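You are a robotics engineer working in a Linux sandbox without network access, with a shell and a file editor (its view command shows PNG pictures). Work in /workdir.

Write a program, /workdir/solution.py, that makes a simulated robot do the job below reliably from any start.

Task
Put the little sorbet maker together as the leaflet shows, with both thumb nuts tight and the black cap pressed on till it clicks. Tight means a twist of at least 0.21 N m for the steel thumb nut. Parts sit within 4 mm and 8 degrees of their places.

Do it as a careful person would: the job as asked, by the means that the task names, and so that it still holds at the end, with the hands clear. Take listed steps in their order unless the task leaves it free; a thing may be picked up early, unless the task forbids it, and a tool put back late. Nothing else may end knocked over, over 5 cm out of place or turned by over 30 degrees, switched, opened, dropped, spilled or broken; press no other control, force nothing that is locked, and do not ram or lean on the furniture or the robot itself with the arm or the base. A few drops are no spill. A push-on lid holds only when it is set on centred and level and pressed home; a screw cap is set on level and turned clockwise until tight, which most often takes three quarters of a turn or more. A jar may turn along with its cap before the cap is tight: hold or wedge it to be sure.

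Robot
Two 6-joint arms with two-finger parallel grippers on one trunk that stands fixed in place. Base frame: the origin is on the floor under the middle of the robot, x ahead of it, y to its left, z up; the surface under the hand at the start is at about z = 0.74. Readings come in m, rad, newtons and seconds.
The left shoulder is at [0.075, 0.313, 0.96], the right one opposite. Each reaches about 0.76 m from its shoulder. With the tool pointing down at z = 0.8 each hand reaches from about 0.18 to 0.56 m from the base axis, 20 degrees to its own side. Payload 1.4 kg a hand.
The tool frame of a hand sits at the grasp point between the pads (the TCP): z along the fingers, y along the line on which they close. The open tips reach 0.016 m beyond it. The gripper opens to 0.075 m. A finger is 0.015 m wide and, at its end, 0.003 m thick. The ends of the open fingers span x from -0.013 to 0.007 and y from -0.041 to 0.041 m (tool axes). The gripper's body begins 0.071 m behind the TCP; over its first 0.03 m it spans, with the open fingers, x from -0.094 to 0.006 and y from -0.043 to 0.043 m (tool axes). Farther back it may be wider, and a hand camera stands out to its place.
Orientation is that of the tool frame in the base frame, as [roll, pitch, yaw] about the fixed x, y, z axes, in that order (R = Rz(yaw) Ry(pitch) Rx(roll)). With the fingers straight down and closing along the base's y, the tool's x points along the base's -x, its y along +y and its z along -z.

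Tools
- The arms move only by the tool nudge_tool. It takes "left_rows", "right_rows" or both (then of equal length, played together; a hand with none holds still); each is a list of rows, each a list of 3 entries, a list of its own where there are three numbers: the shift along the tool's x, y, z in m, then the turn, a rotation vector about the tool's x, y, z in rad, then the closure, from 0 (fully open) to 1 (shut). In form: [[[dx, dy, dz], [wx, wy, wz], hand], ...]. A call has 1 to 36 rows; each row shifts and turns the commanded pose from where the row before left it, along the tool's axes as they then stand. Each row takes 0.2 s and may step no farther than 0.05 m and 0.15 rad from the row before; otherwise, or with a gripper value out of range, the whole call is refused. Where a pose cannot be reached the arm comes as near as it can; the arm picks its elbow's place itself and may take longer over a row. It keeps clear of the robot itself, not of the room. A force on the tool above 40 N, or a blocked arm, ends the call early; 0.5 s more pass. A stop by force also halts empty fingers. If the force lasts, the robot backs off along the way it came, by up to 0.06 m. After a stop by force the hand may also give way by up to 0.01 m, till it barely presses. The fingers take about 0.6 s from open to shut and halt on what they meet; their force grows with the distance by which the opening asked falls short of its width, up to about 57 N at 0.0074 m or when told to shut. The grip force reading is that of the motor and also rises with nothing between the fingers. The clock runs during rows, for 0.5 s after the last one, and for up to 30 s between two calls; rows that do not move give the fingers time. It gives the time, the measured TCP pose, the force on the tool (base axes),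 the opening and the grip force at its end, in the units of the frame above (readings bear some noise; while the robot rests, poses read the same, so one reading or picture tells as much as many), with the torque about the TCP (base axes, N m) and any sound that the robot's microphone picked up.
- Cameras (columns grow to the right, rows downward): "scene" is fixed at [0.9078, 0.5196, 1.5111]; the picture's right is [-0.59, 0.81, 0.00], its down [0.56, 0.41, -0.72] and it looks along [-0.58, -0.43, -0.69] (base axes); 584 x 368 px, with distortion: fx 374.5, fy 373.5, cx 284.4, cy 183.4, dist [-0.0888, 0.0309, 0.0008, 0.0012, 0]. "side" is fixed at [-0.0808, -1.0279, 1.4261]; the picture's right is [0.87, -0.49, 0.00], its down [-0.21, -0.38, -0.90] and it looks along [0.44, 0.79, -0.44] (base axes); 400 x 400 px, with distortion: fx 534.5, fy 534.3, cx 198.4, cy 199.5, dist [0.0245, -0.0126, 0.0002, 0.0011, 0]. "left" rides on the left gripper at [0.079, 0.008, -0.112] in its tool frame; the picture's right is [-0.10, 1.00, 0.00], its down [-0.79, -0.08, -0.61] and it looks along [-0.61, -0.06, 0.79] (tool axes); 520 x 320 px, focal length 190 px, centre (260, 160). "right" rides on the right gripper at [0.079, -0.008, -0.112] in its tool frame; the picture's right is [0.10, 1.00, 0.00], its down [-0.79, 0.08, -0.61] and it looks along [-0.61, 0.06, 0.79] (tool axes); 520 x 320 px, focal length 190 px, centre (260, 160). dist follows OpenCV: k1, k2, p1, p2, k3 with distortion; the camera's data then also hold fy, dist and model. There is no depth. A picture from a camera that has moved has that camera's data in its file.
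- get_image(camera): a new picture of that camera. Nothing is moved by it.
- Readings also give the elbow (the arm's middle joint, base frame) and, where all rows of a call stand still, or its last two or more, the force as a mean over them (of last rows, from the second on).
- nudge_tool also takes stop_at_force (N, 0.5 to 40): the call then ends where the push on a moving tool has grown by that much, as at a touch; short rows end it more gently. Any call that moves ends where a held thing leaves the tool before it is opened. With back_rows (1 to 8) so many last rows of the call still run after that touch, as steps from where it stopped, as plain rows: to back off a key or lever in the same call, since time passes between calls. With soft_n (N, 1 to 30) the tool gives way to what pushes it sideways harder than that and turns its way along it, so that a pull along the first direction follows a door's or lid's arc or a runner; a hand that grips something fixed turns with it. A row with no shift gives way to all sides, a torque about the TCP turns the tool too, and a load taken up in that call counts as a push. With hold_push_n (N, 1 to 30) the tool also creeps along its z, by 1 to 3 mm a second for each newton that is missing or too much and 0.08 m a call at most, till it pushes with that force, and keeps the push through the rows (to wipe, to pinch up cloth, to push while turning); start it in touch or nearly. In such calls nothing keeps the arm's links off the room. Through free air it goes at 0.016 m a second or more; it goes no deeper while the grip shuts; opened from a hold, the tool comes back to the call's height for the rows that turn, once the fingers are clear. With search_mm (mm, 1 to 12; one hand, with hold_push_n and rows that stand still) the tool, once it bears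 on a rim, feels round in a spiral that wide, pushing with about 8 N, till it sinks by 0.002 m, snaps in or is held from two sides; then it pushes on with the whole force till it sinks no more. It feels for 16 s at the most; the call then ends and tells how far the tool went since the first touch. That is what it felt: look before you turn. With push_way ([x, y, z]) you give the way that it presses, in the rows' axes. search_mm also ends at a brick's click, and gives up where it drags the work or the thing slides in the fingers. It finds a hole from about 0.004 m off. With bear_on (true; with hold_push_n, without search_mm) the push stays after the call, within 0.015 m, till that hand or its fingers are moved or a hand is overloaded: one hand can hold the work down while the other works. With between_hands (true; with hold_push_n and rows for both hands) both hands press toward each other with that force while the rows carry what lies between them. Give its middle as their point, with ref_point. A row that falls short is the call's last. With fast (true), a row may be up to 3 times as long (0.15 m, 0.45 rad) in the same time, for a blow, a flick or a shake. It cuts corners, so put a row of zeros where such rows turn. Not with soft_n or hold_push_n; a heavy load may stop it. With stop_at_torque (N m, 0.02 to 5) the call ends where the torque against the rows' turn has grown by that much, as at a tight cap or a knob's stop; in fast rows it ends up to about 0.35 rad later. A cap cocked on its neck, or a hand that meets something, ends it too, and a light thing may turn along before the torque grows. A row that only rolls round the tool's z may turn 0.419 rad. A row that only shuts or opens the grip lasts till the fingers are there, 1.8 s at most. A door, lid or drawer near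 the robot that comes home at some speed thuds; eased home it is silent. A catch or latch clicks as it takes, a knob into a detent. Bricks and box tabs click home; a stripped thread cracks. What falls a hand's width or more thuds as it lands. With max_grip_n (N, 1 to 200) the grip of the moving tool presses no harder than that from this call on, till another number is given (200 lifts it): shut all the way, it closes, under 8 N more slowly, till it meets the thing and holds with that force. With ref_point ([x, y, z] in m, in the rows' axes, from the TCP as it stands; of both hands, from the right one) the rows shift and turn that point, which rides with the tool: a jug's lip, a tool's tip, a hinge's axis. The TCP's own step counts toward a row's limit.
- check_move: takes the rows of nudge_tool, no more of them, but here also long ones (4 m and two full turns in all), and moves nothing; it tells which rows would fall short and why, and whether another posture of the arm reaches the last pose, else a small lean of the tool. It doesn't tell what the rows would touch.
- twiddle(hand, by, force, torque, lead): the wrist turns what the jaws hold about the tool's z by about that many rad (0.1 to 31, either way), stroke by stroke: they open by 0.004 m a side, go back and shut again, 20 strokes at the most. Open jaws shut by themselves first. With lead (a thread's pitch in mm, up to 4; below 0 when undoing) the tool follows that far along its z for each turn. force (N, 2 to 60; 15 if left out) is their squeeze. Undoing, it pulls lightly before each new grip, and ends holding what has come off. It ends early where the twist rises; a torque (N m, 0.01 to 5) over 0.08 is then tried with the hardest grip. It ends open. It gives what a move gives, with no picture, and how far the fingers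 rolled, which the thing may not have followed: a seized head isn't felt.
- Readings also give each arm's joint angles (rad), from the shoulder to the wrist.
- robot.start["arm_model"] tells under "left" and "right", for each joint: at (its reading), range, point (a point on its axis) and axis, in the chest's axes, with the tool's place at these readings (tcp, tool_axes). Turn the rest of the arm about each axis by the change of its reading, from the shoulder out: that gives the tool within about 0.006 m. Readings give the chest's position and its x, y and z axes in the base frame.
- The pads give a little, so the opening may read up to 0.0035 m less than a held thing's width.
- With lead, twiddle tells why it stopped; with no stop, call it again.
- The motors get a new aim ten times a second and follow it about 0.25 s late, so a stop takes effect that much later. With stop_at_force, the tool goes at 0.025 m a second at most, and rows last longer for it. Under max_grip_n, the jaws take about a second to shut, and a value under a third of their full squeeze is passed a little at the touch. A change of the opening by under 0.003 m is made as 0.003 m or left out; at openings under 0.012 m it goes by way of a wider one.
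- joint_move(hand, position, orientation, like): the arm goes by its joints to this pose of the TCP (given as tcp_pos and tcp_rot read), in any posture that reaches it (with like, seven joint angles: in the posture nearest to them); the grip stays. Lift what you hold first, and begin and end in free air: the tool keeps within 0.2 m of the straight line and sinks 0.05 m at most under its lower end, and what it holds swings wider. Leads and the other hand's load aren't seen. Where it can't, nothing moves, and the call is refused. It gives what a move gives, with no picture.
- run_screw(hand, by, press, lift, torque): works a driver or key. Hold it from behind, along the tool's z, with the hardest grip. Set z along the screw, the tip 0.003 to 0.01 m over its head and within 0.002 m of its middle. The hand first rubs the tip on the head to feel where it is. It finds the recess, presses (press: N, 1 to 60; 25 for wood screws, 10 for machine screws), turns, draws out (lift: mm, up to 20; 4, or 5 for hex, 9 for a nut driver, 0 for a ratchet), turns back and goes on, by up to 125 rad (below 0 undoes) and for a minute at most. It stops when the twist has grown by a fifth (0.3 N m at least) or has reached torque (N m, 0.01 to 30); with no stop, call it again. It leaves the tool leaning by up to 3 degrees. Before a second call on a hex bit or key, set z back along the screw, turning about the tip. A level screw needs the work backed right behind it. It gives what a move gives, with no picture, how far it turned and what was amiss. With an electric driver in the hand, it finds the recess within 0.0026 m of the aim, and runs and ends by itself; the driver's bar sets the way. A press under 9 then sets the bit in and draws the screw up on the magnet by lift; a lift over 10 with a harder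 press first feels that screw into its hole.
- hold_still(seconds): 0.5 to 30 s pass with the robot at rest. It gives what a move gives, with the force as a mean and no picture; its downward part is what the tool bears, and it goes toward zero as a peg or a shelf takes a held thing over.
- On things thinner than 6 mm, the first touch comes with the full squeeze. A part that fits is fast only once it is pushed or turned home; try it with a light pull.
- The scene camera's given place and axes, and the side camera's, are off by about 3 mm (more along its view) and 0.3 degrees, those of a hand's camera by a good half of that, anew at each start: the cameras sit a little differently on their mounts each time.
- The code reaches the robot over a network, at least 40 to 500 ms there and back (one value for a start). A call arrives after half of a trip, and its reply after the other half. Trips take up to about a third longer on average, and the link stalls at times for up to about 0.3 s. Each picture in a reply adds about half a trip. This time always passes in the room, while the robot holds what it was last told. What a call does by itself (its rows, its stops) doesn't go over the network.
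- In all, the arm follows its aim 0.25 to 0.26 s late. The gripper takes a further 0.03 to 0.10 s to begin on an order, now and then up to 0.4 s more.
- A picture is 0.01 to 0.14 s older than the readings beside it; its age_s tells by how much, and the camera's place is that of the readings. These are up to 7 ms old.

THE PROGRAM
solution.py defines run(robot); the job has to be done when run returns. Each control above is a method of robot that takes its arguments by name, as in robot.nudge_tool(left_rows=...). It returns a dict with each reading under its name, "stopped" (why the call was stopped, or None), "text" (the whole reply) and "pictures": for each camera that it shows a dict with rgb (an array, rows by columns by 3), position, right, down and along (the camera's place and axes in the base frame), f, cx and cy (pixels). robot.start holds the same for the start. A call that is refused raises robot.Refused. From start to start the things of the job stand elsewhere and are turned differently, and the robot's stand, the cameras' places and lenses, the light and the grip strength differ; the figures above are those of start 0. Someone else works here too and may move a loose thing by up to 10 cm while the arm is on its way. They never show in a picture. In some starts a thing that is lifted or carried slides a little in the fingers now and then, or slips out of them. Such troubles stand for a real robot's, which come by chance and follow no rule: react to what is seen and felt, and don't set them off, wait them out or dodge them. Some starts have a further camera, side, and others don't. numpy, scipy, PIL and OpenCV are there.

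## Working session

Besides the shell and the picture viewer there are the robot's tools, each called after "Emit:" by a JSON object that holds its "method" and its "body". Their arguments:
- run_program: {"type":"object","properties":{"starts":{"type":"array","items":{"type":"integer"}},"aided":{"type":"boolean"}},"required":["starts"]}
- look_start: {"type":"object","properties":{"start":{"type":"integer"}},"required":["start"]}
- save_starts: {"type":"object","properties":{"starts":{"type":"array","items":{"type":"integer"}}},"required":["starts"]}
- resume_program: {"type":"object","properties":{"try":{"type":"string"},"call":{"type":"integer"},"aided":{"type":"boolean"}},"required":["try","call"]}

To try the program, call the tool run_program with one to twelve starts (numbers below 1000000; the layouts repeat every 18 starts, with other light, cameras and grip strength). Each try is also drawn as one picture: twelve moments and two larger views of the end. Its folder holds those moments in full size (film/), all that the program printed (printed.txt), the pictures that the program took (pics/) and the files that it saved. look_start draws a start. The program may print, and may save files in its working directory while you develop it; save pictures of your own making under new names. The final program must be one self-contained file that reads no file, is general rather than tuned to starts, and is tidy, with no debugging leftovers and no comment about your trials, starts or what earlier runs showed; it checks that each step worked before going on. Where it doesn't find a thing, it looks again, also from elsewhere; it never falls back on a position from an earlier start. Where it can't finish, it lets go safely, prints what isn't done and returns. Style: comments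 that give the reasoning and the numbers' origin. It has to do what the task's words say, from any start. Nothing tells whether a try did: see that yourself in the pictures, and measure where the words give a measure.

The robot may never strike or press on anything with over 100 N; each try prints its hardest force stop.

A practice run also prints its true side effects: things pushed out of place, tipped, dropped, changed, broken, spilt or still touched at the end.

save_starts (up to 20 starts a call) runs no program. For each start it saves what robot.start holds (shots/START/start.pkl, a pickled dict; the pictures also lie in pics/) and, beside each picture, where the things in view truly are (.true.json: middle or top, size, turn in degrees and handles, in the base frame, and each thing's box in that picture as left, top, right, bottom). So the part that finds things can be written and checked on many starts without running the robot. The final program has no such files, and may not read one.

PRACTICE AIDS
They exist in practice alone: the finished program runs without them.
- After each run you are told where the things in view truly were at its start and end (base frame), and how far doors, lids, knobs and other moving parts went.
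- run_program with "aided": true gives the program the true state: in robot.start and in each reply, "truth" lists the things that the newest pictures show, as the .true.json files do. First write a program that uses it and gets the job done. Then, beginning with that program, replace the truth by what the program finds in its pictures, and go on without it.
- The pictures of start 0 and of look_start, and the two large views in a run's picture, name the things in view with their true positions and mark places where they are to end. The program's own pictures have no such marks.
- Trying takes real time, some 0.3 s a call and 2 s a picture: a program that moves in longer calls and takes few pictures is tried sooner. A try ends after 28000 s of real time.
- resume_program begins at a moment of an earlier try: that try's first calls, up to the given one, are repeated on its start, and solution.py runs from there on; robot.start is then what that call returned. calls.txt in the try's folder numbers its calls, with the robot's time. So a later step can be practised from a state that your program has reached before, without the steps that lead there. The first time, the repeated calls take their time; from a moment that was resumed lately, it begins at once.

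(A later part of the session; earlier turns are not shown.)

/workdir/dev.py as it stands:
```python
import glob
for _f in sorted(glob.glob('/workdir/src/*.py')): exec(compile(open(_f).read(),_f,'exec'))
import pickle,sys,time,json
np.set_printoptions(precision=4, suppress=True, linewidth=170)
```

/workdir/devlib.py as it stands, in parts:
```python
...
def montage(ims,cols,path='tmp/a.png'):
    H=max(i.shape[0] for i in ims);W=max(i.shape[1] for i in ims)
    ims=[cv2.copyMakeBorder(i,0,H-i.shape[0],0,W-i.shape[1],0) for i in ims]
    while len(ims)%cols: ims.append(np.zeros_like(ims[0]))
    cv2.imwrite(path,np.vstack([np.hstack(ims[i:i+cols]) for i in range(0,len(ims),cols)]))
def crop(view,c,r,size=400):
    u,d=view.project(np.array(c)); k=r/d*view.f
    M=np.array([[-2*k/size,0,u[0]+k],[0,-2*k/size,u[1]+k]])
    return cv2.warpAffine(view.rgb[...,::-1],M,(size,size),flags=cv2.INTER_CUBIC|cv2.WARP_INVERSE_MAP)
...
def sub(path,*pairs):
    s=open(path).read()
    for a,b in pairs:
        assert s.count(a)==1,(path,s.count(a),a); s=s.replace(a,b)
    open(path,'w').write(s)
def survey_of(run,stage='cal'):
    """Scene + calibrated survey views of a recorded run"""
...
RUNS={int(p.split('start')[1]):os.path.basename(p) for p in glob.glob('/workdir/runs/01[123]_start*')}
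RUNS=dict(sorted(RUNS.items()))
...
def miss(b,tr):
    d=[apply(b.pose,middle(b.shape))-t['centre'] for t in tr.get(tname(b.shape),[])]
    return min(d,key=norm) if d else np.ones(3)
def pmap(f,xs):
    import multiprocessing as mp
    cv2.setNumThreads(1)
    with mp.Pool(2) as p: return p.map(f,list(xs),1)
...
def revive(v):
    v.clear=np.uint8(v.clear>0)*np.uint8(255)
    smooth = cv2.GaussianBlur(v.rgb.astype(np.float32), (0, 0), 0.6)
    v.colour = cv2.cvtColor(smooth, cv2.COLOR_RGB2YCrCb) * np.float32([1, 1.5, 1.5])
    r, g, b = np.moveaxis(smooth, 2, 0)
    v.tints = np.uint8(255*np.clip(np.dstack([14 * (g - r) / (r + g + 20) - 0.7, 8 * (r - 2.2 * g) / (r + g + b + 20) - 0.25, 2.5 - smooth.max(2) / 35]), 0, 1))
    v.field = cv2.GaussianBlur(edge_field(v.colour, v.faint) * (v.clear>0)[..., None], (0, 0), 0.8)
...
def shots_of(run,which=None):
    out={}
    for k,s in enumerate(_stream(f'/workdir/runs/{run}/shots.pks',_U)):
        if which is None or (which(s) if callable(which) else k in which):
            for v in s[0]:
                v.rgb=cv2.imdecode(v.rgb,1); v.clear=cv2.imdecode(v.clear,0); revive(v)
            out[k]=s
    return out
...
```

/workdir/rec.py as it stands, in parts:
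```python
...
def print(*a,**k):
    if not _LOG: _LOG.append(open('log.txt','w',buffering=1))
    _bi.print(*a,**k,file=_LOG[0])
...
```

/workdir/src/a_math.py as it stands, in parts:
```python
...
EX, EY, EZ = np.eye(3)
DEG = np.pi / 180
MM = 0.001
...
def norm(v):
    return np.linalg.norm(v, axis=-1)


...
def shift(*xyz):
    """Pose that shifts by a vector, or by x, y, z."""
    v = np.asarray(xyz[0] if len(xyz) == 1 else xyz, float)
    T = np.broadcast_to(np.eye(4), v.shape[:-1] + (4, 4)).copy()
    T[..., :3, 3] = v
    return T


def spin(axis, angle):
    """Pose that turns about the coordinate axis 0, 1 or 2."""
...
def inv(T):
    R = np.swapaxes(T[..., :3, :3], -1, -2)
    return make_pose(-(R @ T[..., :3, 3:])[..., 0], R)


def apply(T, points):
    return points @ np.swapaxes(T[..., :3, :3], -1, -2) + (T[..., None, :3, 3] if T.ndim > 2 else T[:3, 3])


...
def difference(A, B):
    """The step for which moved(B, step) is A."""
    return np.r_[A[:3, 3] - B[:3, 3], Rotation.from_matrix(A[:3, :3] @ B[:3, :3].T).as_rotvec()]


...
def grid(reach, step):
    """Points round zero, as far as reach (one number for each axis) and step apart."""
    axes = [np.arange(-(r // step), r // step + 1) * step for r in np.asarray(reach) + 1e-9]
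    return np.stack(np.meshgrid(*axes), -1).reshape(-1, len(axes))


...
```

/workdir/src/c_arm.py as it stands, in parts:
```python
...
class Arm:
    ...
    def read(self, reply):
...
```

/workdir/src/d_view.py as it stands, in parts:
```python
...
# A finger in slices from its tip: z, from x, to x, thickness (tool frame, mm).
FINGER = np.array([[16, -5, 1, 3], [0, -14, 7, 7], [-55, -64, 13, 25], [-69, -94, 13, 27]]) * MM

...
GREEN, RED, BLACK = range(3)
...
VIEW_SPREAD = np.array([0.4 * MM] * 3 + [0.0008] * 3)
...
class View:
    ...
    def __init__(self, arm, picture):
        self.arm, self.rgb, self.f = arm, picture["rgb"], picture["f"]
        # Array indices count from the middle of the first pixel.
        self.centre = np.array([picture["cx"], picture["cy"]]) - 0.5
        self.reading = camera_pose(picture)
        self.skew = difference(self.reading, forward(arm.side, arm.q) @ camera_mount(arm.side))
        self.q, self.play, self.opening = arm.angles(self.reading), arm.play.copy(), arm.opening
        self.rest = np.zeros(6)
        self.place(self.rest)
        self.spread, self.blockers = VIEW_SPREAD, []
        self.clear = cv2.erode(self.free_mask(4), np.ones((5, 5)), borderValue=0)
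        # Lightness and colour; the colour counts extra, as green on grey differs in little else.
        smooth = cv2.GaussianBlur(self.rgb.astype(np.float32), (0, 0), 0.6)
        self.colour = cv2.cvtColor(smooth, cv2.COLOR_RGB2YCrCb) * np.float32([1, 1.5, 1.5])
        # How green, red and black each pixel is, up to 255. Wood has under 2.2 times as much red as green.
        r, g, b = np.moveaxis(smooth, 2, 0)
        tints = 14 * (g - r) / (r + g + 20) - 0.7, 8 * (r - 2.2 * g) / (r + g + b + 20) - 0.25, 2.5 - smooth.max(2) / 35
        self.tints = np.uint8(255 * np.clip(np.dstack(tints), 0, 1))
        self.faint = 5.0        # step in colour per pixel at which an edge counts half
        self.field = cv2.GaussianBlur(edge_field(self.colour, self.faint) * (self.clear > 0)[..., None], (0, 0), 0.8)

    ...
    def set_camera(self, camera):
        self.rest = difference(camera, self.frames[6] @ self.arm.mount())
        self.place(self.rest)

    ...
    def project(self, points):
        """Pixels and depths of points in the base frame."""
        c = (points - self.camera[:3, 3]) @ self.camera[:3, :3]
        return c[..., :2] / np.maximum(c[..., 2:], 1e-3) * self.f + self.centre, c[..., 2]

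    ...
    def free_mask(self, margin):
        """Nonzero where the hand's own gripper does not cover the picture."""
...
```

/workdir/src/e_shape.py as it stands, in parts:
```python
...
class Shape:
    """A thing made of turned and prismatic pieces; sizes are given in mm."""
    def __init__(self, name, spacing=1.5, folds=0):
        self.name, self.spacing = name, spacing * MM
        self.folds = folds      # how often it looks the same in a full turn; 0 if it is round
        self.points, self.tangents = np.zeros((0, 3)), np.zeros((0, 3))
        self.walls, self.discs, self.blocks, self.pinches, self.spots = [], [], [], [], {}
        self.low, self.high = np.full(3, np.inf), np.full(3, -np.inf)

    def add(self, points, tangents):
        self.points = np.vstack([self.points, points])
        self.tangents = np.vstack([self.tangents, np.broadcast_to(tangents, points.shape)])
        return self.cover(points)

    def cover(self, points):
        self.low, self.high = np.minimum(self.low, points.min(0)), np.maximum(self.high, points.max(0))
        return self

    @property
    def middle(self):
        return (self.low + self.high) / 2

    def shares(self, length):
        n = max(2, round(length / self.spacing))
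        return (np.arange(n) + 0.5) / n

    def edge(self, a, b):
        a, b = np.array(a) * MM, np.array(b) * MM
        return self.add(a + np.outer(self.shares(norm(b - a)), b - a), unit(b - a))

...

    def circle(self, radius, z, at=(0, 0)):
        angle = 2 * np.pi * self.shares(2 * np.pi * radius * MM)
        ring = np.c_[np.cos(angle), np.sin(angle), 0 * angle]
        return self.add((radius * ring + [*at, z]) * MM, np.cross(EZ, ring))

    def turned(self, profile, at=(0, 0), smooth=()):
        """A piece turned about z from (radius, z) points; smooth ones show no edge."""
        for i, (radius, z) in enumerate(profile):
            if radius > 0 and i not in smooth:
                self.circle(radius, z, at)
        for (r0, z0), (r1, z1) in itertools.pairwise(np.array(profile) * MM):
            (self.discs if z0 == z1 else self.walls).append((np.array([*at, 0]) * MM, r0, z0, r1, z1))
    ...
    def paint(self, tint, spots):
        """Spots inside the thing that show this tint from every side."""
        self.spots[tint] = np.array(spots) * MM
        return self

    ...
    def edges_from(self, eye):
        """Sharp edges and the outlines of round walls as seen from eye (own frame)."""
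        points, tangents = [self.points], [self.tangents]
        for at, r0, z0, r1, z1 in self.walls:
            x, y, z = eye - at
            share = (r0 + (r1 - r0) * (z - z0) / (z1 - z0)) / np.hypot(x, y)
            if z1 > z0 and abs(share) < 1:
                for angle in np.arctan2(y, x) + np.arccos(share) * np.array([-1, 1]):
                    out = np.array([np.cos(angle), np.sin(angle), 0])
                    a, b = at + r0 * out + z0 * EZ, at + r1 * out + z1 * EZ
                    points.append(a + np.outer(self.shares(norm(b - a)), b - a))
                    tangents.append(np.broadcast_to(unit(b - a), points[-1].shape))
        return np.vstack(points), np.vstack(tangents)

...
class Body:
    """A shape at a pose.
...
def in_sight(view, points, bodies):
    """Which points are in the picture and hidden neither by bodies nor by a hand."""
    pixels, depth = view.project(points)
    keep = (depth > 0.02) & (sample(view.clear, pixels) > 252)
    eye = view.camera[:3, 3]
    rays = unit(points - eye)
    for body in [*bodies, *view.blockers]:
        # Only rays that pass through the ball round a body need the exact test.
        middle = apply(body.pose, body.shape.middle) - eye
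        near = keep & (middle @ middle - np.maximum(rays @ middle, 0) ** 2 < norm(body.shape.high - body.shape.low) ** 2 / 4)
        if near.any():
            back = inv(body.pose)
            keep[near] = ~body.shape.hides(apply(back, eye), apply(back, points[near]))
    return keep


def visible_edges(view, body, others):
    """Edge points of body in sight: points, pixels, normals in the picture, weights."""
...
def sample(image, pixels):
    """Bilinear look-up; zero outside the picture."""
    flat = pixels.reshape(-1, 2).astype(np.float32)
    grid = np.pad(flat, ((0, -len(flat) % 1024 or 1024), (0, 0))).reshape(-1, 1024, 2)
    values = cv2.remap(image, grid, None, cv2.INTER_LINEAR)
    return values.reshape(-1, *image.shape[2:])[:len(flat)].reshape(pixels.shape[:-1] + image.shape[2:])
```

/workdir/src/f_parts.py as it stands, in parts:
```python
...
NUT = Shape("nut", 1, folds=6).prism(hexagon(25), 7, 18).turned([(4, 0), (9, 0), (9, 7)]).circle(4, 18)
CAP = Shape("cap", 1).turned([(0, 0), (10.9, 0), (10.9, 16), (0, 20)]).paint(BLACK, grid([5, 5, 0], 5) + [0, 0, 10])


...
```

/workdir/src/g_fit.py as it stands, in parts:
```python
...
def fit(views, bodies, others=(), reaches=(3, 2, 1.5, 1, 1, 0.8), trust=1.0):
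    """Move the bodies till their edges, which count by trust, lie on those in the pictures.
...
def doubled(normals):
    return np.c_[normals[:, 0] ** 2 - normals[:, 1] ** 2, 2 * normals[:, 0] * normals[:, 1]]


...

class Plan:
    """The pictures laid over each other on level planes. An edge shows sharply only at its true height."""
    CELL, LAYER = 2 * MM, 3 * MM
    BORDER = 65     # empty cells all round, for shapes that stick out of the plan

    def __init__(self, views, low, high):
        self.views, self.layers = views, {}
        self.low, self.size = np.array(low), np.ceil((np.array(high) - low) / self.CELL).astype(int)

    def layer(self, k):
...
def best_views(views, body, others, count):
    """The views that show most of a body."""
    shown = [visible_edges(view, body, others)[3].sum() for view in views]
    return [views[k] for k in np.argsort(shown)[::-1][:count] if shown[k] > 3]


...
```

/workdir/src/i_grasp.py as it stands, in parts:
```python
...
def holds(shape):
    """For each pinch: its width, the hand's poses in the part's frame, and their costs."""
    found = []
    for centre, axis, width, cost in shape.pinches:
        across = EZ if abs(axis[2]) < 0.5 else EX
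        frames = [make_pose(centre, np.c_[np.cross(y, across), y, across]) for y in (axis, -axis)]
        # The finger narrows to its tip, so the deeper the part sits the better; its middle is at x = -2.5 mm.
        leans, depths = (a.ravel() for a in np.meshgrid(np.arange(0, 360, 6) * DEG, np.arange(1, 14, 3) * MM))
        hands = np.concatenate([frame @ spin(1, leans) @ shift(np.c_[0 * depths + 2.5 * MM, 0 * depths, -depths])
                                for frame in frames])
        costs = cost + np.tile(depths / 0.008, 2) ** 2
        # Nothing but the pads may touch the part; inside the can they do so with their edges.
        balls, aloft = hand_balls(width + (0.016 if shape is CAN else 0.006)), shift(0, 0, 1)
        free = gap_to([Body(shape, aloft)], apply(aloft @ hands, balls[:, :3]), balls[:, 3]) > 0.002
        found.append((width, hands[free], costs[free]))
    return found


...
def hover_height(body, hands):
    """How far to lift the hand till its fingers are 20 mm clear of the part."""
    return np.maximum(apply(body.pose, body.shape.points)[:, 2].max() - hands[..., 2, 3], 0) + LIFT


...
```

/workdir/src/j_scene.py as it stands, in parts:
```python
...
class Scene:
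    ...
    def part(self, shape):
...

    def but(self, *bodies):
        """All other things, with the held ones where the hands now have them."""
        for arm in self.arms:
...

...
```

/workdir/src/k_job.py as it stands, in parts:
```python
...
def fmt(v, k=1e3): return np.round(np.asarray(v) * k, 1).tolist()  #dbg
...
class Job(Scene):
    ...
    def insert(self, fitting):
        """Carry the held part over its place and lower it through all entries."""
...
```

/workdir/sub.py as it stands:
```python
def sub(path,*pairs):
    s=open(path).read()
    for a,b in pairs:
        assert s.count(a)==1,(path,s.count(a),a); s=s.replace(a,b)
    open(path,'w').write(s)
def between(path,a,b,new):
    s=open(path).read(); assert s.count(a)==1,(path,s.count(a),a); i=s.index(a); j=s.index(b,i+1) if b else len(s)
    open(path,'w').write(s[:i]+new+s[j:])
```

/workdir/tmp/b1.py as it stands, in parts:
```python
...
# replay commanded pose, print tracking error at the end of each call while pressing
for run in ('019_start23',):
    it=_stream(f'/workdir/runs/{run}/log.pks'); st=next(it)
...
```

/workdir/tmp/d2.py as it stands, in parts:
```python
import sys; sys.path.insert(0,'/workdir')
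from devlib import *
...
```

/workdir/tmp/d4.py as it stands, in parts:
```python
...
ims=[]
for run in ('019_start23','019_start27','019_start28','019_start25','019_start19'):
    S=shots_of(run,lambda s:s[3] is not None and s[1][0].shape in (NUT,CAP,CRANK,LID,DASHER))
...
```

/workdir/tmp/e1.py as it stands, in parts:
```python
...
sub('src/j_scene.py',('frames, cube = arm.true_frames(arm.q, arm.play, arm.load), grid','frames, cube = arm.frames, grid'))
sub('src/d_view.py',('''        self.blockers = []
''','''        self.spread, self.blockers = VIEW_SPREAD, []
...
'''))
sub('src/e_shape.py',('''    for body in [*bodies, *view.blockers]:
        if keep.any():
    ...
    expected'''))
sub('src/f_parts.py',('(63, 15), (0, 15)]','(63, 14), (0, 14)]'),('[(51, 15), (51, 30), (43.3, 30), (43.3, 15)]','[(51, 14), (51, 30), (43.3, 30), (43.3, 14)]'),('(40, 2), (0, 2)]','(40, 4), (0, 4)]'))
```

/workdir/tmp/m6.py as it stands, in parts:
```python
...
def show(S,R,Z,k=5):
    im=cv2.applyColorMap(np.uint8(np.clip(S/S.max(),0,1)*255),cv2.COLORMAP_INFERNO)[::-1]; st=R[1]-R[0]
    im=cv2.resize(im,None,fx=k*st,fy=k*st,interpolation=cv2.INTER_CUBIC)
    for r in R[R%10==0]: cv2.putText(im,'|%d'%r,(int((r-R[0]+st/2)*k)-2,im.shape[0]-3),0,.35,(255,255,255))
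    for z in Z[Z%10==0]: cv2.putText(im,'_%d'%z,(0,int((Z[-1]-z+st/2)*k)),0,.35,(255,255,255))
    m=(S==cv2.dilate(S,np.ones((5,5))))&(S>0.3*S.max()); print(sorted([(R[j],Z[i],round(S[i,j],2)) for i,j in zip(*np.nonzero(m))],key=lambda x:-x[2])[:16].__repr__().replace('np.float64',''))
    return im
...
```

```bash
cd /workdir && cp -r src src_bak2 && cat tmp/d2.py tmp/r2.py && python3 - <<'E'
from sub import *
sub('src/e_shape.py',
('''        self.walls, self.discs, self.blocks, self.pinches, self.spots = [], [], [], [], {}
''','''        self.walls, self.discs, self.bends, self.blocks, self.pinches, self.spots = [], [], [], [], [], {}
'''),
('''    def circle(self, radius, z, at=(0, 0)):
        angle = 2 * np.pi * self.shares(2 * np.pi * radius * MM)
        ring = np.c_[np.cos(angle), np.sin(angle), 0 * angle]
        return self.add((radius * ring + [*at, z]) * MM, np.cross(EZ, ring))

    def turned(self, profile, at=(0, 0), smooth=()):
        """A piece turned about z from (radius, z) points; smooth ones show no edge."""
        for i, (radius, z) in enumerate(profile):
            if radius > 0 and i not in smooth:
                self.circle(radius, z, at)
''','''    def ring(self, radius, z, at):
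        """Points on a level circle, and their outward directions."""
        angle = 2 * np.pi * self.shares(2 * np.pi * radius * MM)
        out = np.c_[np.cos(angle), np.sin(angle), 0 * angle]
        return (radius * out + [*at, z]) * MM, out

    def circle(self, radius, z, at=(0, 0)):
        points, out = self.ring(radius, z, at)
        return self.add(points, np.cross(EZ, out))

    def turned(self, profile, at=(0, 0), smooth=()):
        """A piece turned about z from (radius, z) points; smooth ones show only where they are its outline."""
        for i, (radius, z) in enumerate(profile):
            points, out = self.ring(radius, z, at)
            self.cover(points)
            if radius > 0 and i not in smooth:
                self.circle(radius, z, at)
            elif radius > 0 and 0 < i < len(profile) - 1:
                normals = [dz * out - dr * EZ for dr, dz in np.diff(profile[i - 1:i + 2], axis=0)]
                self.bends.append((points, np.cross(EZ, out), np.array(normals)))
'''),
('''        points, tangents = [self.points], [self.tangents]
        for at, r0''','''        points, tangents = [self.points], [self.tangents]
        for ring, along, normals in self.bends:
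            outline = (normals * (eye - ring)).sum(2).prod(0) < 0
            points.append(ring[outline])
            tangents.append(along[outline])
        for at, r0'''))
sub('src/d_view.py',('[[16, -5, 1, 3], [0, -14, 7, 7]','[[16, -5, 5, 3], [0, -13, 7, 7]'),
('''        self.clear = cv2.erode(self.free_mask(4), np.ones((5, 5)), borderValue=0)
''','''        self.clear = np.pad(self.free_mask(3)[2:-2, 2:-2], 2)
'''))
sub('src/i_grasp.py',('its middle is at x = -2.5 mm','its middle is at x = -1 mm'),('0 * depths + 2.5 * MM','0 * depths + MM'))
E
cat > tmp/c1.py <<'E'
import sys; sys.path.insert(0,'/workdir')
from devlib import *
ims=[]
for run in ('019_start23','019_start27'):
    sh=shots_of(run,lambda s:s[1][0].shape.name=='cap')
    for k,(V,B,O,C) in list(sh.items())[:5]:
        for v in V[-2:]:
            ims.append(crop(v,apply(B[0].pose,[0,0,.01]),.02,230)); cv2.putText(ims[-1],f'{run[-2:]}:{k}',(2,14),0,.5,(0,255,255))
montage(ims[:18],6)
E
python3 tmp/c1.py
```

```text
import sys; sys.path.insert(0,'/workdir')
from devlib import *
def maker(r=5.9,b0=24.2,b1=35.9,t=6.3,h1=103,h2=67,bw=5,u1=97,l1=89,u2=61,l2=53,fw=6,fh=6,fl=73,bl=8):
    d = Shape("dasher", folds=2).turned([(r, 6), (r, 165), (0, 165)], smooth=[0])
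    d.box(9, 9, (165, 185)).turned([(3.4, 185), (3.4, 196), (0, 196)])
    d.box(fl, fw, (0, fh)).box(fw, fl, (0, fh))
    d.box(2*b0,bw,(l1,u1)).box(bw,2*b0,(l2,u2))
    for side in (1, -1):
        blade = sorted((b0 * side, b1 * side))
        d.box(blade, t, (bl, h1)).box(t, blade, (bl, h2))
    return d
P=dict(r=5.8,b0=24.3,b1=36.1,t=6.4,h1=102.8,h2=66.7,bw=5.3,u1=96.8,l1=88,u2=61,l2=52.2,fw=6,fh=11.5,fl=73,bl=11.5)
def one(s):
    S,V,tr=survey_of(RUNS[s],'lev'); b=S.part(DASHER); o=S.but(b); vs=best_views(V,b,o,10)
    B,p=dimfit(vs,maker,P,b.pose,others=o,reaches=(2,2,1.5,1.5,1,1,0.8,0.8,0.8),verbose=False)
    fit(vs,[b0:=Body(DASHER,b.pose,[.002]*3+[.01]*3)],o); fit(vs,[b1:=Body(B.shape,B.pose,[.002]*3+[.01]*3)],o)
    return [p[k] for k in P]+[b0.score,b1.score]
R=np.array(pmap(one,[0,1,2,5,7,9,10,12,16,17])); print(list(P)); print(R.round(2)); print(np.median(R,0).round(2))
import sys; sys.path.insert(0,'/workdir')
from devlib import *
# r2.py run:shot[:radius mm] ... -> tmp/a.png (plain | overlay) centred on the first body
ims=[]
for a in sys.argv[1:]:
    p=a.split(':'); run,k=p[0],int(p[1]); run=run if '_' in run else glob.glob(f'runs/*_start{run}')[-1][5:] if 0 else run
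    views,bodies,others,cams=shots_of(run,[k])[k]
    for i,v in enumerate(views):
        if cams: v.camera=cams[i]
        b=bodies[0]; r=(float(p[2])*MM if len(p)>2 else max(norm(b.shape.high-b.shape.low)*.7,.03)); u,d=v.project(apply(b.pose,b.shape.middle)); kk=min(r/d*v.f,160)
        S=300; M=np.array([[-2*kk/S,0,u[0]+kk],[0,-2*kk/S,u[1]+kk]]); im=cv2.warpAffine(v.rgb[...,::-1],M,(S,S),flags=cv2.INTER_CUBIC|cv2.WARP_INVERSE_MAP); o=im.copy()
        for bb,c in zip(bodies,[(255,0,255)]+[(255,255,0),(0,255,255),(0,0,255)]*5):
            for q in visible_edges(v,bb,[x for x in (*bodies,*others) if x is not bb])[1]:
                cv2.circle(o,tuple(np.round((u+kk-q)*S/(2*kk)*4).astype(int)),4,c,-1,cv2.LINE_AA,2)
        cv2.putText(im,'%s %d %.2f'%(run[-2:],k,b.score),(3,14),0,.45,(0,255,255)); ims+=[im,o]
montage(ims,6)
```

View /workdir/tmp/a.png

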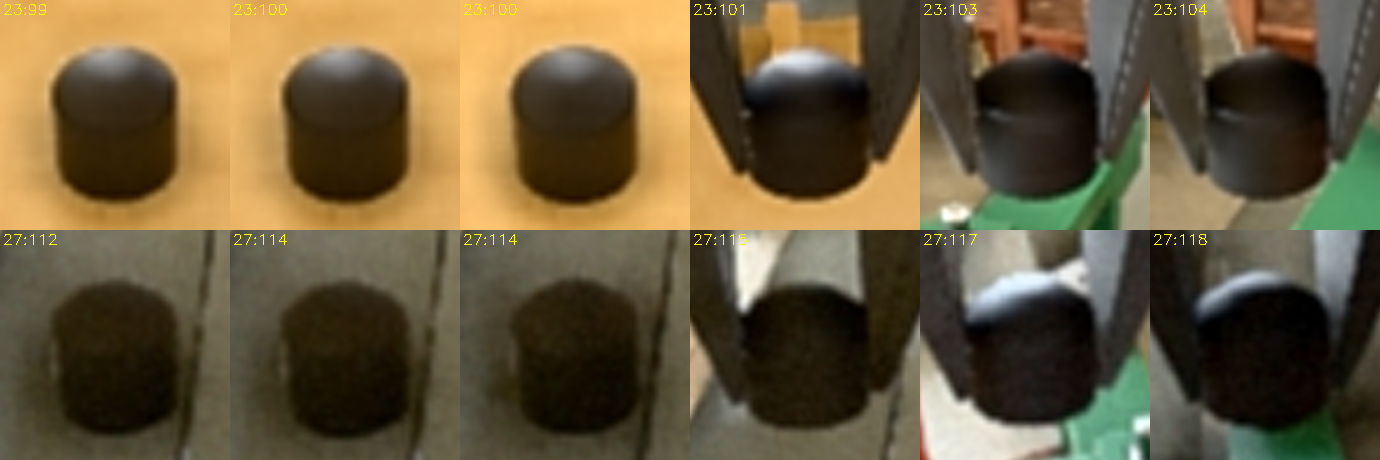

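```bash
cd /workdir && cat > tmp/c2.py <<'E'
import sys; sys.path.insert(0,'/workdir')
from devlib import *
def mk(r,z1,z2,z3,sharp=False):
    return Shape("cap",1).turned([(0,0),(r,0),(r,z1),(9.3,z2),(5.5,z3),(0,20.2)],smooth=[3,4]+([] if sharp else [2]))
cases=[]
for s in (0,1,2,5,7,9,10,12,17):
    S,V,tr=survey_of(RUNS[s],'lev'); b=S.part(CAP); o=S.but(b)
    if norm(miss(b,tr))<.003: cases.append((best_views(V,b,o,6),b.pose,o))
for run,ks in (('019_start23',[100]),('019_start27',[114])):
    for k,(V,B,O,C) in shots_of(run,ks).items(): cases.append((V,B[0].pose,O))
def score(shape):
    out=[]
    for V,P,o in cases:
        b=Body(shape,P,[.002]*3+[.01]*3); fit(V,[b],o,(1.5,1,.8)); out.append(b.score)
    return np.array(out)
print('old',score(CAP).round(2),score(CAP).mean())
for p in [(10.9,13,17,19.3),(10.9,14,17,19.3),(10.9,15,17.5,19.4),(10.9,12,16,19),(10.9,14,16.3,18.8),(10.9,15,18.2,19.7),(11.1,14,17,19.3),(10.7,14,17,19.3),(10.9,16,17.3,19.1)]:
    s=score(mk(*p)); print(p,s.round(2),s.mean().round(3),score(mk(*p,True)).mean().round(3))
E
python3 tmp/c2.py
```

```text
old [0.8  0.73 0.68 0.67] 0.7210379841410586
(10.9, 13, 17, 19.3) [0.9  0.85 0.85 0.74] 0.835 0.697
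(10.9, 14, 17, 19.3) [0.9  0.85 0.88 0.76] 0.849 0.719
(10.9, 15, 17.5, 19.4) [0.89 0.84 0.89 0.78] 0.851 0.726
(10.9, 12, 16, 19) [0.9  0.85 0.85 0.69] 0.822 0.681
(10.9, 14, 16.3, 18.8) [0.91 0.86 0.9  0.74] 0.851 0.723
(10.9, 15, 18.2, 19.7) [0.87 0.83 0.88 0.78] 0.838 0.718
(11.1, 14, 17, 19.3) [0.88 0.83 0.88 0.74] 0.829 0.704
(10.7, 14, 17, 19.3) [0.91 0.86 0.88 0.77] 0.856 0.742
(10.9, 16, 17.3, 19.1) [0.87 0.81 0.89 0.79] 0.84 0.722
```

```bash
cd /workdir && python3 - <<'E'
from sub import *
sub('src/e_shape.py',
('''        self.points, self.tangents = np.zeros((0, 3)), np.zeros((0, 3))
''','''        self.points, self.tangents, self.hull = np.zeros((3, 0, 3))     # its sharp edges, and all its extremes
'''),
('''        self.low, self.high = np.full(3, np.inf), np.full(3, -np.inf)
''',''),
('''        self.low, self.high = np.minimum(self.low, points.min(0)), np.maximum(self.high, points.max(0))
        return self

    @property
    def middle(self):
        return (self.low + self.high) / 2
''','''        self.hull = np.vstack([self.hull, points])
        self.low, self.high = self.hull.min(0), self.hull.max(0)
        self.middle, self.size = (self.low + self.high) / 2, norm(self.high - self.low)
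        return self
'''),
('''            self.cover(points)
            if radius > 0 and i not in smooth:
                self.circle(radius, z, at)
            elif radius > 0 and 0 < i < len(profile) - 1:
''','''            self.cover(points)
            if radius > 0 and i not in smooth:
                self.add(points, np.cross(EZ, out))
            elif radius > 0 and 0 < i < len(profile) - 1:
'''),
('norm(body.shape.high - body.shape.low) ** 2 / 4','body.shape.size ** 2 / 4'))
sub('src/f_parts.py',
('''CAP = Shape("cap", 1).turned([(0, 0), (10.9, 0), (10.9, 16), (0, 20)]).paint(BLACK, grid([5, 5, 0], 5) + [0, 0, 10])
''','''CAP = Shape("cap", 1).turned([(0, 0), (10.8, 0), (10.8, 14.5), (9.3, 17), (5.5, 19.2), (0, 20.2)], smooth=[2, 3, 4])
CAP.paint(BLACK, grid([5, 5, 0], 5) + [0, 0, 10])
'''))
import re
for f in ('g_fit','h_find','i_grasp','j_scene'):
    s=open(f'src/{f}.py').read(); s=s.replace('shape.points','shape.hull').replace('norm(body.shape.high - body.shape.low)','body.shape.size'); open(f'src/{f}.py','w').write(s)
E
grep -n "\.points\|\.hull" src/*.py | cut -c1-170; cat tmp/n9.py; cat tmp/g1.py
```

```text
src/e_shape.py:11:        self.points, self.tangents, self.hull = np.zeros((3, 0, 3))     # its sharp edges, and all its extremes
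src/e_shape.py:15:        self.points = np.vstack([self.points, points])
src/e_shape.py:20:        self.hull = np.vstack([self.hull, points])
src/e_shape.py:21:        self.low, self.high = self.hull.min(0), self.hull.max(0)
src/e_shape.py:87:        points = np.vstack([self.points] + [at + (r0 + (r1 - r0) * s) * ring + (z0 + (z1 - z0) * s) * EZ
src/e_shape.py:99:        points, tangents = [self.points], [self.tangents]
src/g_fit.py:194:    middle = apply(pose, shape.hull.mean(0, keepdims=True))
src/h_find.py:13:        poses += [upright([0, 0, TABLE + floor * MM - apply(lean, shape.hull)[:, 2].min()], yaw * DEG) @ lean
src/h_find.py:37:    floor = apply(body.pose, body.shape.hull)[:, 2].min() - TABLE
src/i_grasp.py:75:    return np.maximum(apply(body.pose, body.shape.hull)[:, 2].max() - hands[..., 2, 3], 0) + LIFT
src/i_grasp.py:119:    return shift(0, 0, TABLE - apply(lean, shape.hull)[:, 2].min()) @ lean
src/j_scene.py:51:    return max(apply(body.pose, body.shape.hull)[:, 2].max() for body in bodies)
import sys; sys.path.insert(0,'/workdir')
from devlib import *
def one(name):
    S,V,tr=survey_of(name); W=V[:24]
    plan,found=Plan(W,*AREA),[]
    for shape in (BENCH,PAIL,CAN,LID,DASHER): found.append(find(plan,shape,found))
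    level(S.arms,W,S.tracks,found); S.things=found; plan=Plan(W,*AREA)
    for shape in (BRIDGE,CRANK,CAP,NUT,NUT): S.things.append(find(plan,shape,S.things))
    save_stage(name,'lev',S,V)
    print(name,' '.join('%s %.2f %s'%(b.shape.name,b.score,np.round(miss(b,tr)*1e3).astype(int) if b.shape is not BENCH else '') for b in S.things),flush=True)
names=sys.argv[1:] or list(RUNS.values())
pmap(one,names)
import os; os.environ['OMP_NUM_THREADS']=os.environ['OPENBLAS_NUM_THREADS']='1'
import sys; sys.path.insert(0,'/workdir')
from devlib import *
def desc(T): return 'p%d' % (np.arccos(-T[2,2])/DEG*np.sign(-T[2,0]))
def one(s):
    S,V,tr=survey_of(RUNS[s],'lev'); B={}
    for b in S.things: B.setdefault(b.shape,[]).append(b)
    P=B[PAIL][0].pose; o=[]; t0=time.time()
    for step in STEPS:
        b=B[step.shape].pop(0); goals=P@step.seats
        pl=lambda b: plan_move(S.arms,S.room,b,goals,step.rise,step.shape is NUT)
        m=pl(b); pre=''
        if not m.arm:
            for i,g in enumerate(itertools.islice(free_spots(b.shape,S.things[0],S.but(b)),8)):
                m1=plan_move(S.arms,S.room,b,g,0.03)
                if m1.arm:
                    old=b.pose; b.pose=m1.goal; m=pl(b)
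                    if m.arm: pre='[%d %s %.1f %s/%s %s] '%(i,m1.arm.side[0],m1.cost,desc(old@m1.hand),desc(m1.goal@m1.hand),m1.goal[:2,3].round(2)); break
                    b.pose=old
        if m.arm: o.append('%s %s%s w%d+%d %.1f %s/%s%s'%(b.shape.name[:2],pre,m.arm.side[0],m.width*1e3,round((m.opening-m.width)*1e3),m.cost,desc(b.pose@m.hand),desc(m.goal@m.hand),' s%d'%round(m.stroke/DEG) if m.stroke else '')); b.pose=m.goal
        else: o.append('%s -----------'%b.shape.name[:2]); b.pose=goals[0]
    return '%2d '%s+' | '.join(o)+' %.0fs'%(time.time()-t0)
print('\n'.join(pmap(one,[int(x) for x in sys.argv[1:]] or RUNS)))
```

```bash
cd /workdir && python3 - <<'E'
from sub import *
sub('src/g_fit.py',
('''class Plan:
''','''def reconsider(views, body, guesses, others):
    """One of many poses near body's, if the pictures clearly favour it; else None."""
    scores = np.zeros(len(guesses))
    for view in views:
        points, _, normals, weights = visible_edges(view, body, others)
        every = len(points) // 150 + 1
        points, signs = apply(inv(body.pose), points[::every]), (every * weights[:, None] * doubled(normals))[::every]
        for part in np.array_split(np.arange(len(guesses)), len(guesses) // 1000 + 1):
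            scores[part] += (sample(view.field, view.project(apply(guesses[part], points))[0]) * signs).sum((1, 2))
    old, new = (Body(body.shape, pose, [0.0012] * 3 + [0.015] * 3) for pose in (body.pose, guesses[scores.argmax()]))
    for each in (old, new):
        fit(views, [each], others, trust=0.2)
    print('  reconsider', fmt(difference(old.pose, body.pose)), round(old.score, 2), fmt(difference(new.pose, body.pose)), round(new.score, 2), round(new.seen))  #dbg
    return new.pose if new.score > old.score + 0.03 + 0.5 / np.sqrt(new.seen + 1) else None


def slides(shape):
    """Ways in which a part can slide between the pads (tool frame), a millimetre apart."""
    x, z, turn = grid([0.008, 0.008, 0.12 * shape.size], MM).T
    return shift(np.c_[x, 0 * x, z]) @ spin(1, turn / shape.size)


class Plan:
'''))
sub('devlib.py',('''                v.rgb=cv2.imdecode(v.rgb,1); v.clear=cv2.imdecode(v.clear,0); revive(v)
''','''                v.rgb=cv2.imdecode(v.rgb,1); v.clear=np.pad(v.free_mask(3)[2:-2,2:-2],2); revive(v)
                for b in v.blockers: b.shape.middle,b.shape.size=(b.shape.low+b.shape.high)/2,norm(b.shape.high-b.shape.low)
'''))
E
cat > tmp/s1.py <<'E'
import os; os.environ['OMP_NUM_THREADS']=os.environ['OPENBLAS_NUM_THREADS']='1'
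import sys; sys.path.insert(0,'/workdir')
from devlib import *
import dev
def one(run):
    out=[]; last=[]; dev.__dict__['print']=lambda *a:last.append(a)
    sh=shots_of(run,lambda s:s[3] is not None and s[0][0].arm.closure>.9); rng=np.random.default_rng(0); seen={}
    for k,(V,B,O,C) in sh.items():
        b=B[0]; n=seen[b.shape]=seen.get(b.shape,0)+1
        if n>3: continue
        V[1].set_camera(C[1]); V[1].spread=2*VIEW_SPREAD; tool=V[0].tool; oth=B[1:]+O; G=lambda P:tool@slides(b.shape)@inv(tool)@P
        t=time.time(); r=reconsider(V,Body(b.shape,b.pose),G(b.pose),oth); a=last[-1]; t=time.time()-t
        P=b.pose if r is None else r; res=[]
        for i in range(2):
            d=inv(tool)[:3,2]*0+tool[:3,:3].T@EZ*rng.uniform(.003,.005); Q=tool@shift(d*[1,0,1])@spin(1,rng.choice([-1,1])*2.5*DEG)@inv(tool)@P
            r2=reconsider(V,Body(b.shape,Q),G(Q),oth); res.append((('miss',fmt(last[-1][1],1)[:3],last[-1][2],last[-1][4]) if r2 is None else fmt(difference(r2,P)[:3])))
        out.append(f'{run[-2:]}:{k} {b.shape.name} was {b.score:.2f} old {a[2]} new {a[4]} seen {a[5]} {a[3] if r is not None else ""} {t:.1f}s | {res}')
    return '\n'.join(out)
print('\n'.join(pmap(one,['019_start%d'%s for s in (23,25,27,28,30,19)])).replace('np.float64',''))
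E
python3 tmp/s1.py
```

```text
23:9 can was 0.75 old 0.75 new 0.75 seen 289  0.2s | [[-0.0, 0.2, -0.2], [-0.0, 0.3, -0.3]]
23:12 can was 0.70 old 0.71 new 0.71 seen 329  0.3s | [[-0.1, -0.3, 0.1], [-0.2, -0.5, -0.0]]
23:22 dasher was 0.41 old 0.46 new 0.62 seen 996 [1.3, 1.5, -0.9, -4.3, 3.5, -36.9] 0.5s | [[-0.0, 0.1, -0.2], [0.0, 0.2, -0.4]]
23:25 dasher was 0.61 old 0.69 new 0.68 seen 881  0.4s | [[0.3, -0.1, 0.6], [0.2, -0.1, 0.5]]
23:36 lid was 0.72 old 0.73 new 0.73 seen 288  0.3s | [[0.2, 0.1, -0.1], [0.3, 0.1, -0.1]]
23:39 lid was 0.74 old 0.75 new 0.75 seen 262  0.2s | [[0.4, 0.2, -0.0], [-0.3, 0.1, 0.1]]
23:42 lid was 0.70 old 0.72 new 0.72 seen 271  0.2s | [[-0.3, -0.1, 0.1], [0.0, -0.0, -0.0]]
23:53 bridge was 0.68 old 0.68 new 0.68 seen 231  0.3s | [[-0.1, 0.3, -0.1], [-0.1, 0.2, -0.0]]
23:56 bridge was 0.66 old 0.67 new 0.67 seen 274  0.3s | [[-0.1, 0.2, -0.1], [-0.1, 0.3, -0.1]]
23:67 nut was 0.51 old 0.48 new 0.49 seen 51  0.1s | [('miss', [0.4, -0.9, 0.7], (0.43), (0.53)), [5.7, 2.6, -0.3]]
23:70 nut was 0.69 old 0.7 new 0.6 seen 64  0.1s | [[1.5, 1.1, 11.2], [5.9, 2.9, 0.8]]
23:80 nut was 0.66 old 0.65 new 0.65 seen 79  0.1s | [[-0.3, 0.4, -0.2], [-0.1, 0.1, -0.1]]
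23:93 crank was 0.73 old 0.73 new 0.73 seen 314  0.3s | [[0.1, 0.0, -0.0], [0.1, 0.0, 0.0]]
23:96 crank was 0.75 old 0.74 new 0.74 seen 317  0.3s | [[-0.0, 0.0, -0.0], [-0.0, 0.0, -0.0]]
23:106 cap was 0.58 old 0.75 new 0.77 seen 24  0.1s | [[-0.6, 1.0, 0.3], [-0.5, 0.9, 0.2]]
23:109 cap was 0.70 old 0.75 new 0.78 seen 24  0.1s | [[-0.2, 0.6, -0.2], [-0.0, 0.1, -0.3]]
25:9 can was 0.76 old 0.8 new 0.8 seen 282  0.2s | [[-0.2, -0.1, -0.0], [-0.2, -0.1, -0.1]]
25:12 can was 0.81 old 0.81 new 0.81 seen 279  0.2s | [[-0.1, -0.1, 0.1], [-0.1, -0.1, 0.1]]
25:22 dasher was 0.48 old 0.51 new 0.73 seen 954 [3.6, 2.0, -0.4, 6.5, -17.8, 7.3] 0.5s | [[0.0, 0.0, 0.0], [0.0, 0.0, 0.0]]
25:25 dasher was 0.46 old 0.5 new 0.74 seen 965 [2.9, 1.5, -0.8, 2.7, -9.8, 5.9] 0.5s | [[0.1, 0.1, -0.0], [-0.0, 0.0, 0.0]]
25:36 dasher was 0.60 old 0.68 new 0.68 seen 981  0.5s | [[0.4, 0.0, -0.5], [0.3, 0.2, -0.5]]
25:47 lid was 0.72 old 0.73 new 0.73 seen 351  0.2s | [[0.1, 0.1, 0.1], [0.2, 0.1, 0.0]]
25:50 lid was 0.71 old 0.72 new 0.72 seen 290  0.3s | [[0.1, -0.0, 0.2], [-0.2, -0.2, 0.2]]
25:61 bridge was 0.77 old 0.79 new 0.79 seen 213  0.3s | [[0.0, 0.7, -0.2], [-0.1, -0.1, -0.1]]
25:64 bridge was 0.77 old 0.79 new 0.79 seen 215  0.3s | [[0.0, 0.7, -0.1], [-0.0, -0.1, -0.1]]
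25:74 nut was 0.79 old 0.78 new 0.78 seen 67  0.1s | [[0.1, 0.7, -0.4], [0.1, 0.7, -0.3]]
25:77 nut was 0.75 old 0.76 new 0.76 seen 68  0.1s | [[0.1, 0.5, -0.2], ('miss', [-0.1, -0.8, -2.2], (0.68), (0.76))]
25:88 nut was 0.62 old 0.68 new 0.7 seen 66  0.1s | [[1.6, -0.3, -0.1], [0.7, -0.1, 0.0]]
27:14 can was 0.78 old 0.77 new 0.77 seen 221  0.2s | [[0.1, 0.1, -0.4], [0.0, 0.0, -0.1]]
27:17 can was 0.83 old 0.87 new 0.87 seen 203  0.2s | [[-0.3, -0.5, 0.4], [-0.5, -0.7, 0.3]]
27:27 dasher was 0.62 old 0.73 new 0.73 seen 1038  0.5s | [[0.1, 0.6, 1.1], [0.1, 0.6, 1.2]]
27:38 lid was 0.69 old 0.7 new 0.7 seen 340  0.3s | [[0.0, -0.1, 0.2], [0.1, -0.1, 0.3]]
27:41 lid was 0.74 old 0.76 new 0.76 seen 290  0.2s | [[0.2, 0.0, 0.4], [0.2, -0.0, 0.5]]
27:51 bridge was 0.76 old 0.78 new 0.78 seen 234  0.2s | [[0.1, 0.0, -0.0], [0.2, 0.0, -0.0]]
27:54 bridge was 0.78 old 0.79 new 0.79 seen 243  0.3s | [[0.0, 0.2, 0.1], [-0.0, 0.2, 0.1]]
27:65 nut was 0.75 old 0.74 new 0.74 seen 72  0.1s | [('miss', [-0.6, -0.5, -2.3], (0.72), (0.74)), [0.1, 0.2, -0.1]]
27:68 nut was 0.69 old 0.7 new 0.7 seen 69  0.1s | [[0.3, 0.3, 0.0], [-0.1, -0.0, 0.0]]
27:78 nut was 0.72 old 0.73 new 0.74 seen 67  0.1s | [[2.4, -0.3, -0.2], [2.5, -0.3, -0.5]]
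27:106 crank was 0.60 old 0.63 new 0.63 seen 283  0.2s | [[0.2, -0.3, 0.1], [0.2, -0.2, 0.1]]
27:109 crank was 0.59 old 0.63 new 0.63 seen 272  0.3s | [[0.2, -0.5, 0.2], ('miss', [0.3, -0.9, -1.9], (0.59), (0.63))]
27:120 cap was 0.36 old 0.5 new 0.62 seen 30  0.1s | [[-9.2, 2.8, 2.7], [-8.5, 2.8, 3.1]]
27:123 cap was 0.48 old 0.48 new 0.71 seen 30 [-6.1, 2.8, 5.7, -21.4, -54.4, 1.8] 0.1s | [[0.1, -0.0, -0.1], [0.1, -0.0, -0.2]]
28:9 can was 0.74 old 0.81 new 0.81 seen 332  0.2s | [[0.1, 0.1, 0.1], [0.1, 0.1, 0.1]]
28:12 can was 0.85 old 0.85 new 0.85 seen 267  0.2s | [[-0.0, 0.0, 0.0], [-0.2, -0.0, -0.1]]
28:22 dasher was 0.52 old 0.77 new 0.77 seen 942  0.5s | [[1.5, 0.2, 0.9], [1.6, 0.2, 0.9]]
28:33 lid was 0.75 old 0.76 new 0.76 seen 278  0.3s | [[-0.0, -0.0, 0.2], ('miss', [-0.5, 0.7, -2.3], (0.74), (0.76))]
28:36 lid was 0.72 old 0.73 new 0.73 seen 265  0.3s | [[0.1, -0.2, 0.4], [0.1, -0.1, 0.4]]
28:47 bridge was 0.83 old 0.84 new 0.84 seen 209  0.3s | [[0.1, 0.0, -0.0], [0.1, 0.1, -0.0]]
28:50 bridge was 0.74 old 0.76 new 0.76 seen 214  0.3s | [[0.1, 0.0, 0.0], [0.1, -0.1, 0.0]]
28:61 nut was 0.75 old 0.78 new 0.63 seen 69  0.1s | [[1.0, 0.5, -0.0], [1.8, 0.7, -2.3]]
28:64 nut was 0.74 old 0.78 new 0.79 seen 63  0.1s | [[1.6, 0.6, -2.4], [0.1, 0.0, 0.2]]
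28:67 nut was 0.74 old 0.78 new 0.78 seen 63  0.1s | [[0.5, 0.2, -0.0], [1.5, 0.6, -2.4]]
30:9 can was 0.70 old 0.72 new 0.72 seen 326  0.2s | [[-0.2, 0.2, 0.0], [-0.3, 0.1, -0.0]]
30:12 can was 0.76 old 0.81 new 0.81 seen 415  0.2s | [[-0.5, -0.3, 0.1], [-0.4, -0.3, 0.3]]
30:22 dasher was 0.43 old 0.45 new 0.7 seen 958 [-0.6, -0.9, -3.2, -50.4, 37.4, -11.6] 0.4s | [[-0.1, -0.2, 0.0], [-0.1, -0.1, -0.0]]
30:34 dasher was 0.39 old 0.4 new 0.67 seen 932 [5.9, -5.8, -2.1, -27.1, -26.2, 34.6] 0.4s | [[-0.1, 0.0, 0.0], [-0.1, 0.1, 0.0]]
30:37 dasher was 0.44 old 0.47 new 0.7 seen 980 [3.5, -3.9, -0.5, -22.7, -20.3, 16.3] 0.5s | [[-0.0, -0.0, 0.0], [-0.1, -0.0, -0.0]]
19:10 can was 0.62 old 0.74 new 0.74 seen 277  0.2s | [[0.1, -0.1, 0.6], [0.1, -0.0, 0.7]]
19:13 can was 0.77 old 0.78 new 0.78 seen 365  0.2s | [[-0.3, -0.2, 0.1], [-0.2, -0.2, 0.2]]
19:24 dasher was 0.57 old 0.71 new 0.71 seen 1034  0.4s | [[0.2, 0.7, 0.6], [0.2, 0.7, 0.6]]
19:35 lid was 0.68 old 0.68 new 0.68 seen 331  0.2s | [[0.0, 0.1, 0.0], [-0.0, -0.1, 0.1]]
19:38 lid was 0.68 old 0.69 new 0.69 seen 317  0.2s | [[-0.0, -0.1, 0.1], [-0.0, -0.2, 0.2]]
19:52 bridge was 0.78 old 0.8 new 0.8 seen 239  0.3s | [[0.1, 0.1, -0.0], [-0.8, 0.2, 0.1]]
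19:55 bridge was 0.71 old 0.72 new 0.72 seen 268  0.2s | [[0.0, -0.0, -0.0], [0.7, -0.1, -0.1]]
19:71 nut was 0.73 old 0.78 new 0.65 seen 64  0.1s | [[4.1, 1.5, -1.9], [2.7, 1.0, -2.3]]
19:74 nut was 0.74 old 0.78 new 0.78 seen 57  0.1s | [[2.4, 0.9, -2.1], [1.4, 0.6, -0.2]]
19:77 nut was 0.69 old 0.75 new 0.64 seen 63  0.1s | [[2.9, 1.0, -0.4], [3.1, 1.0, -2.4]]
```

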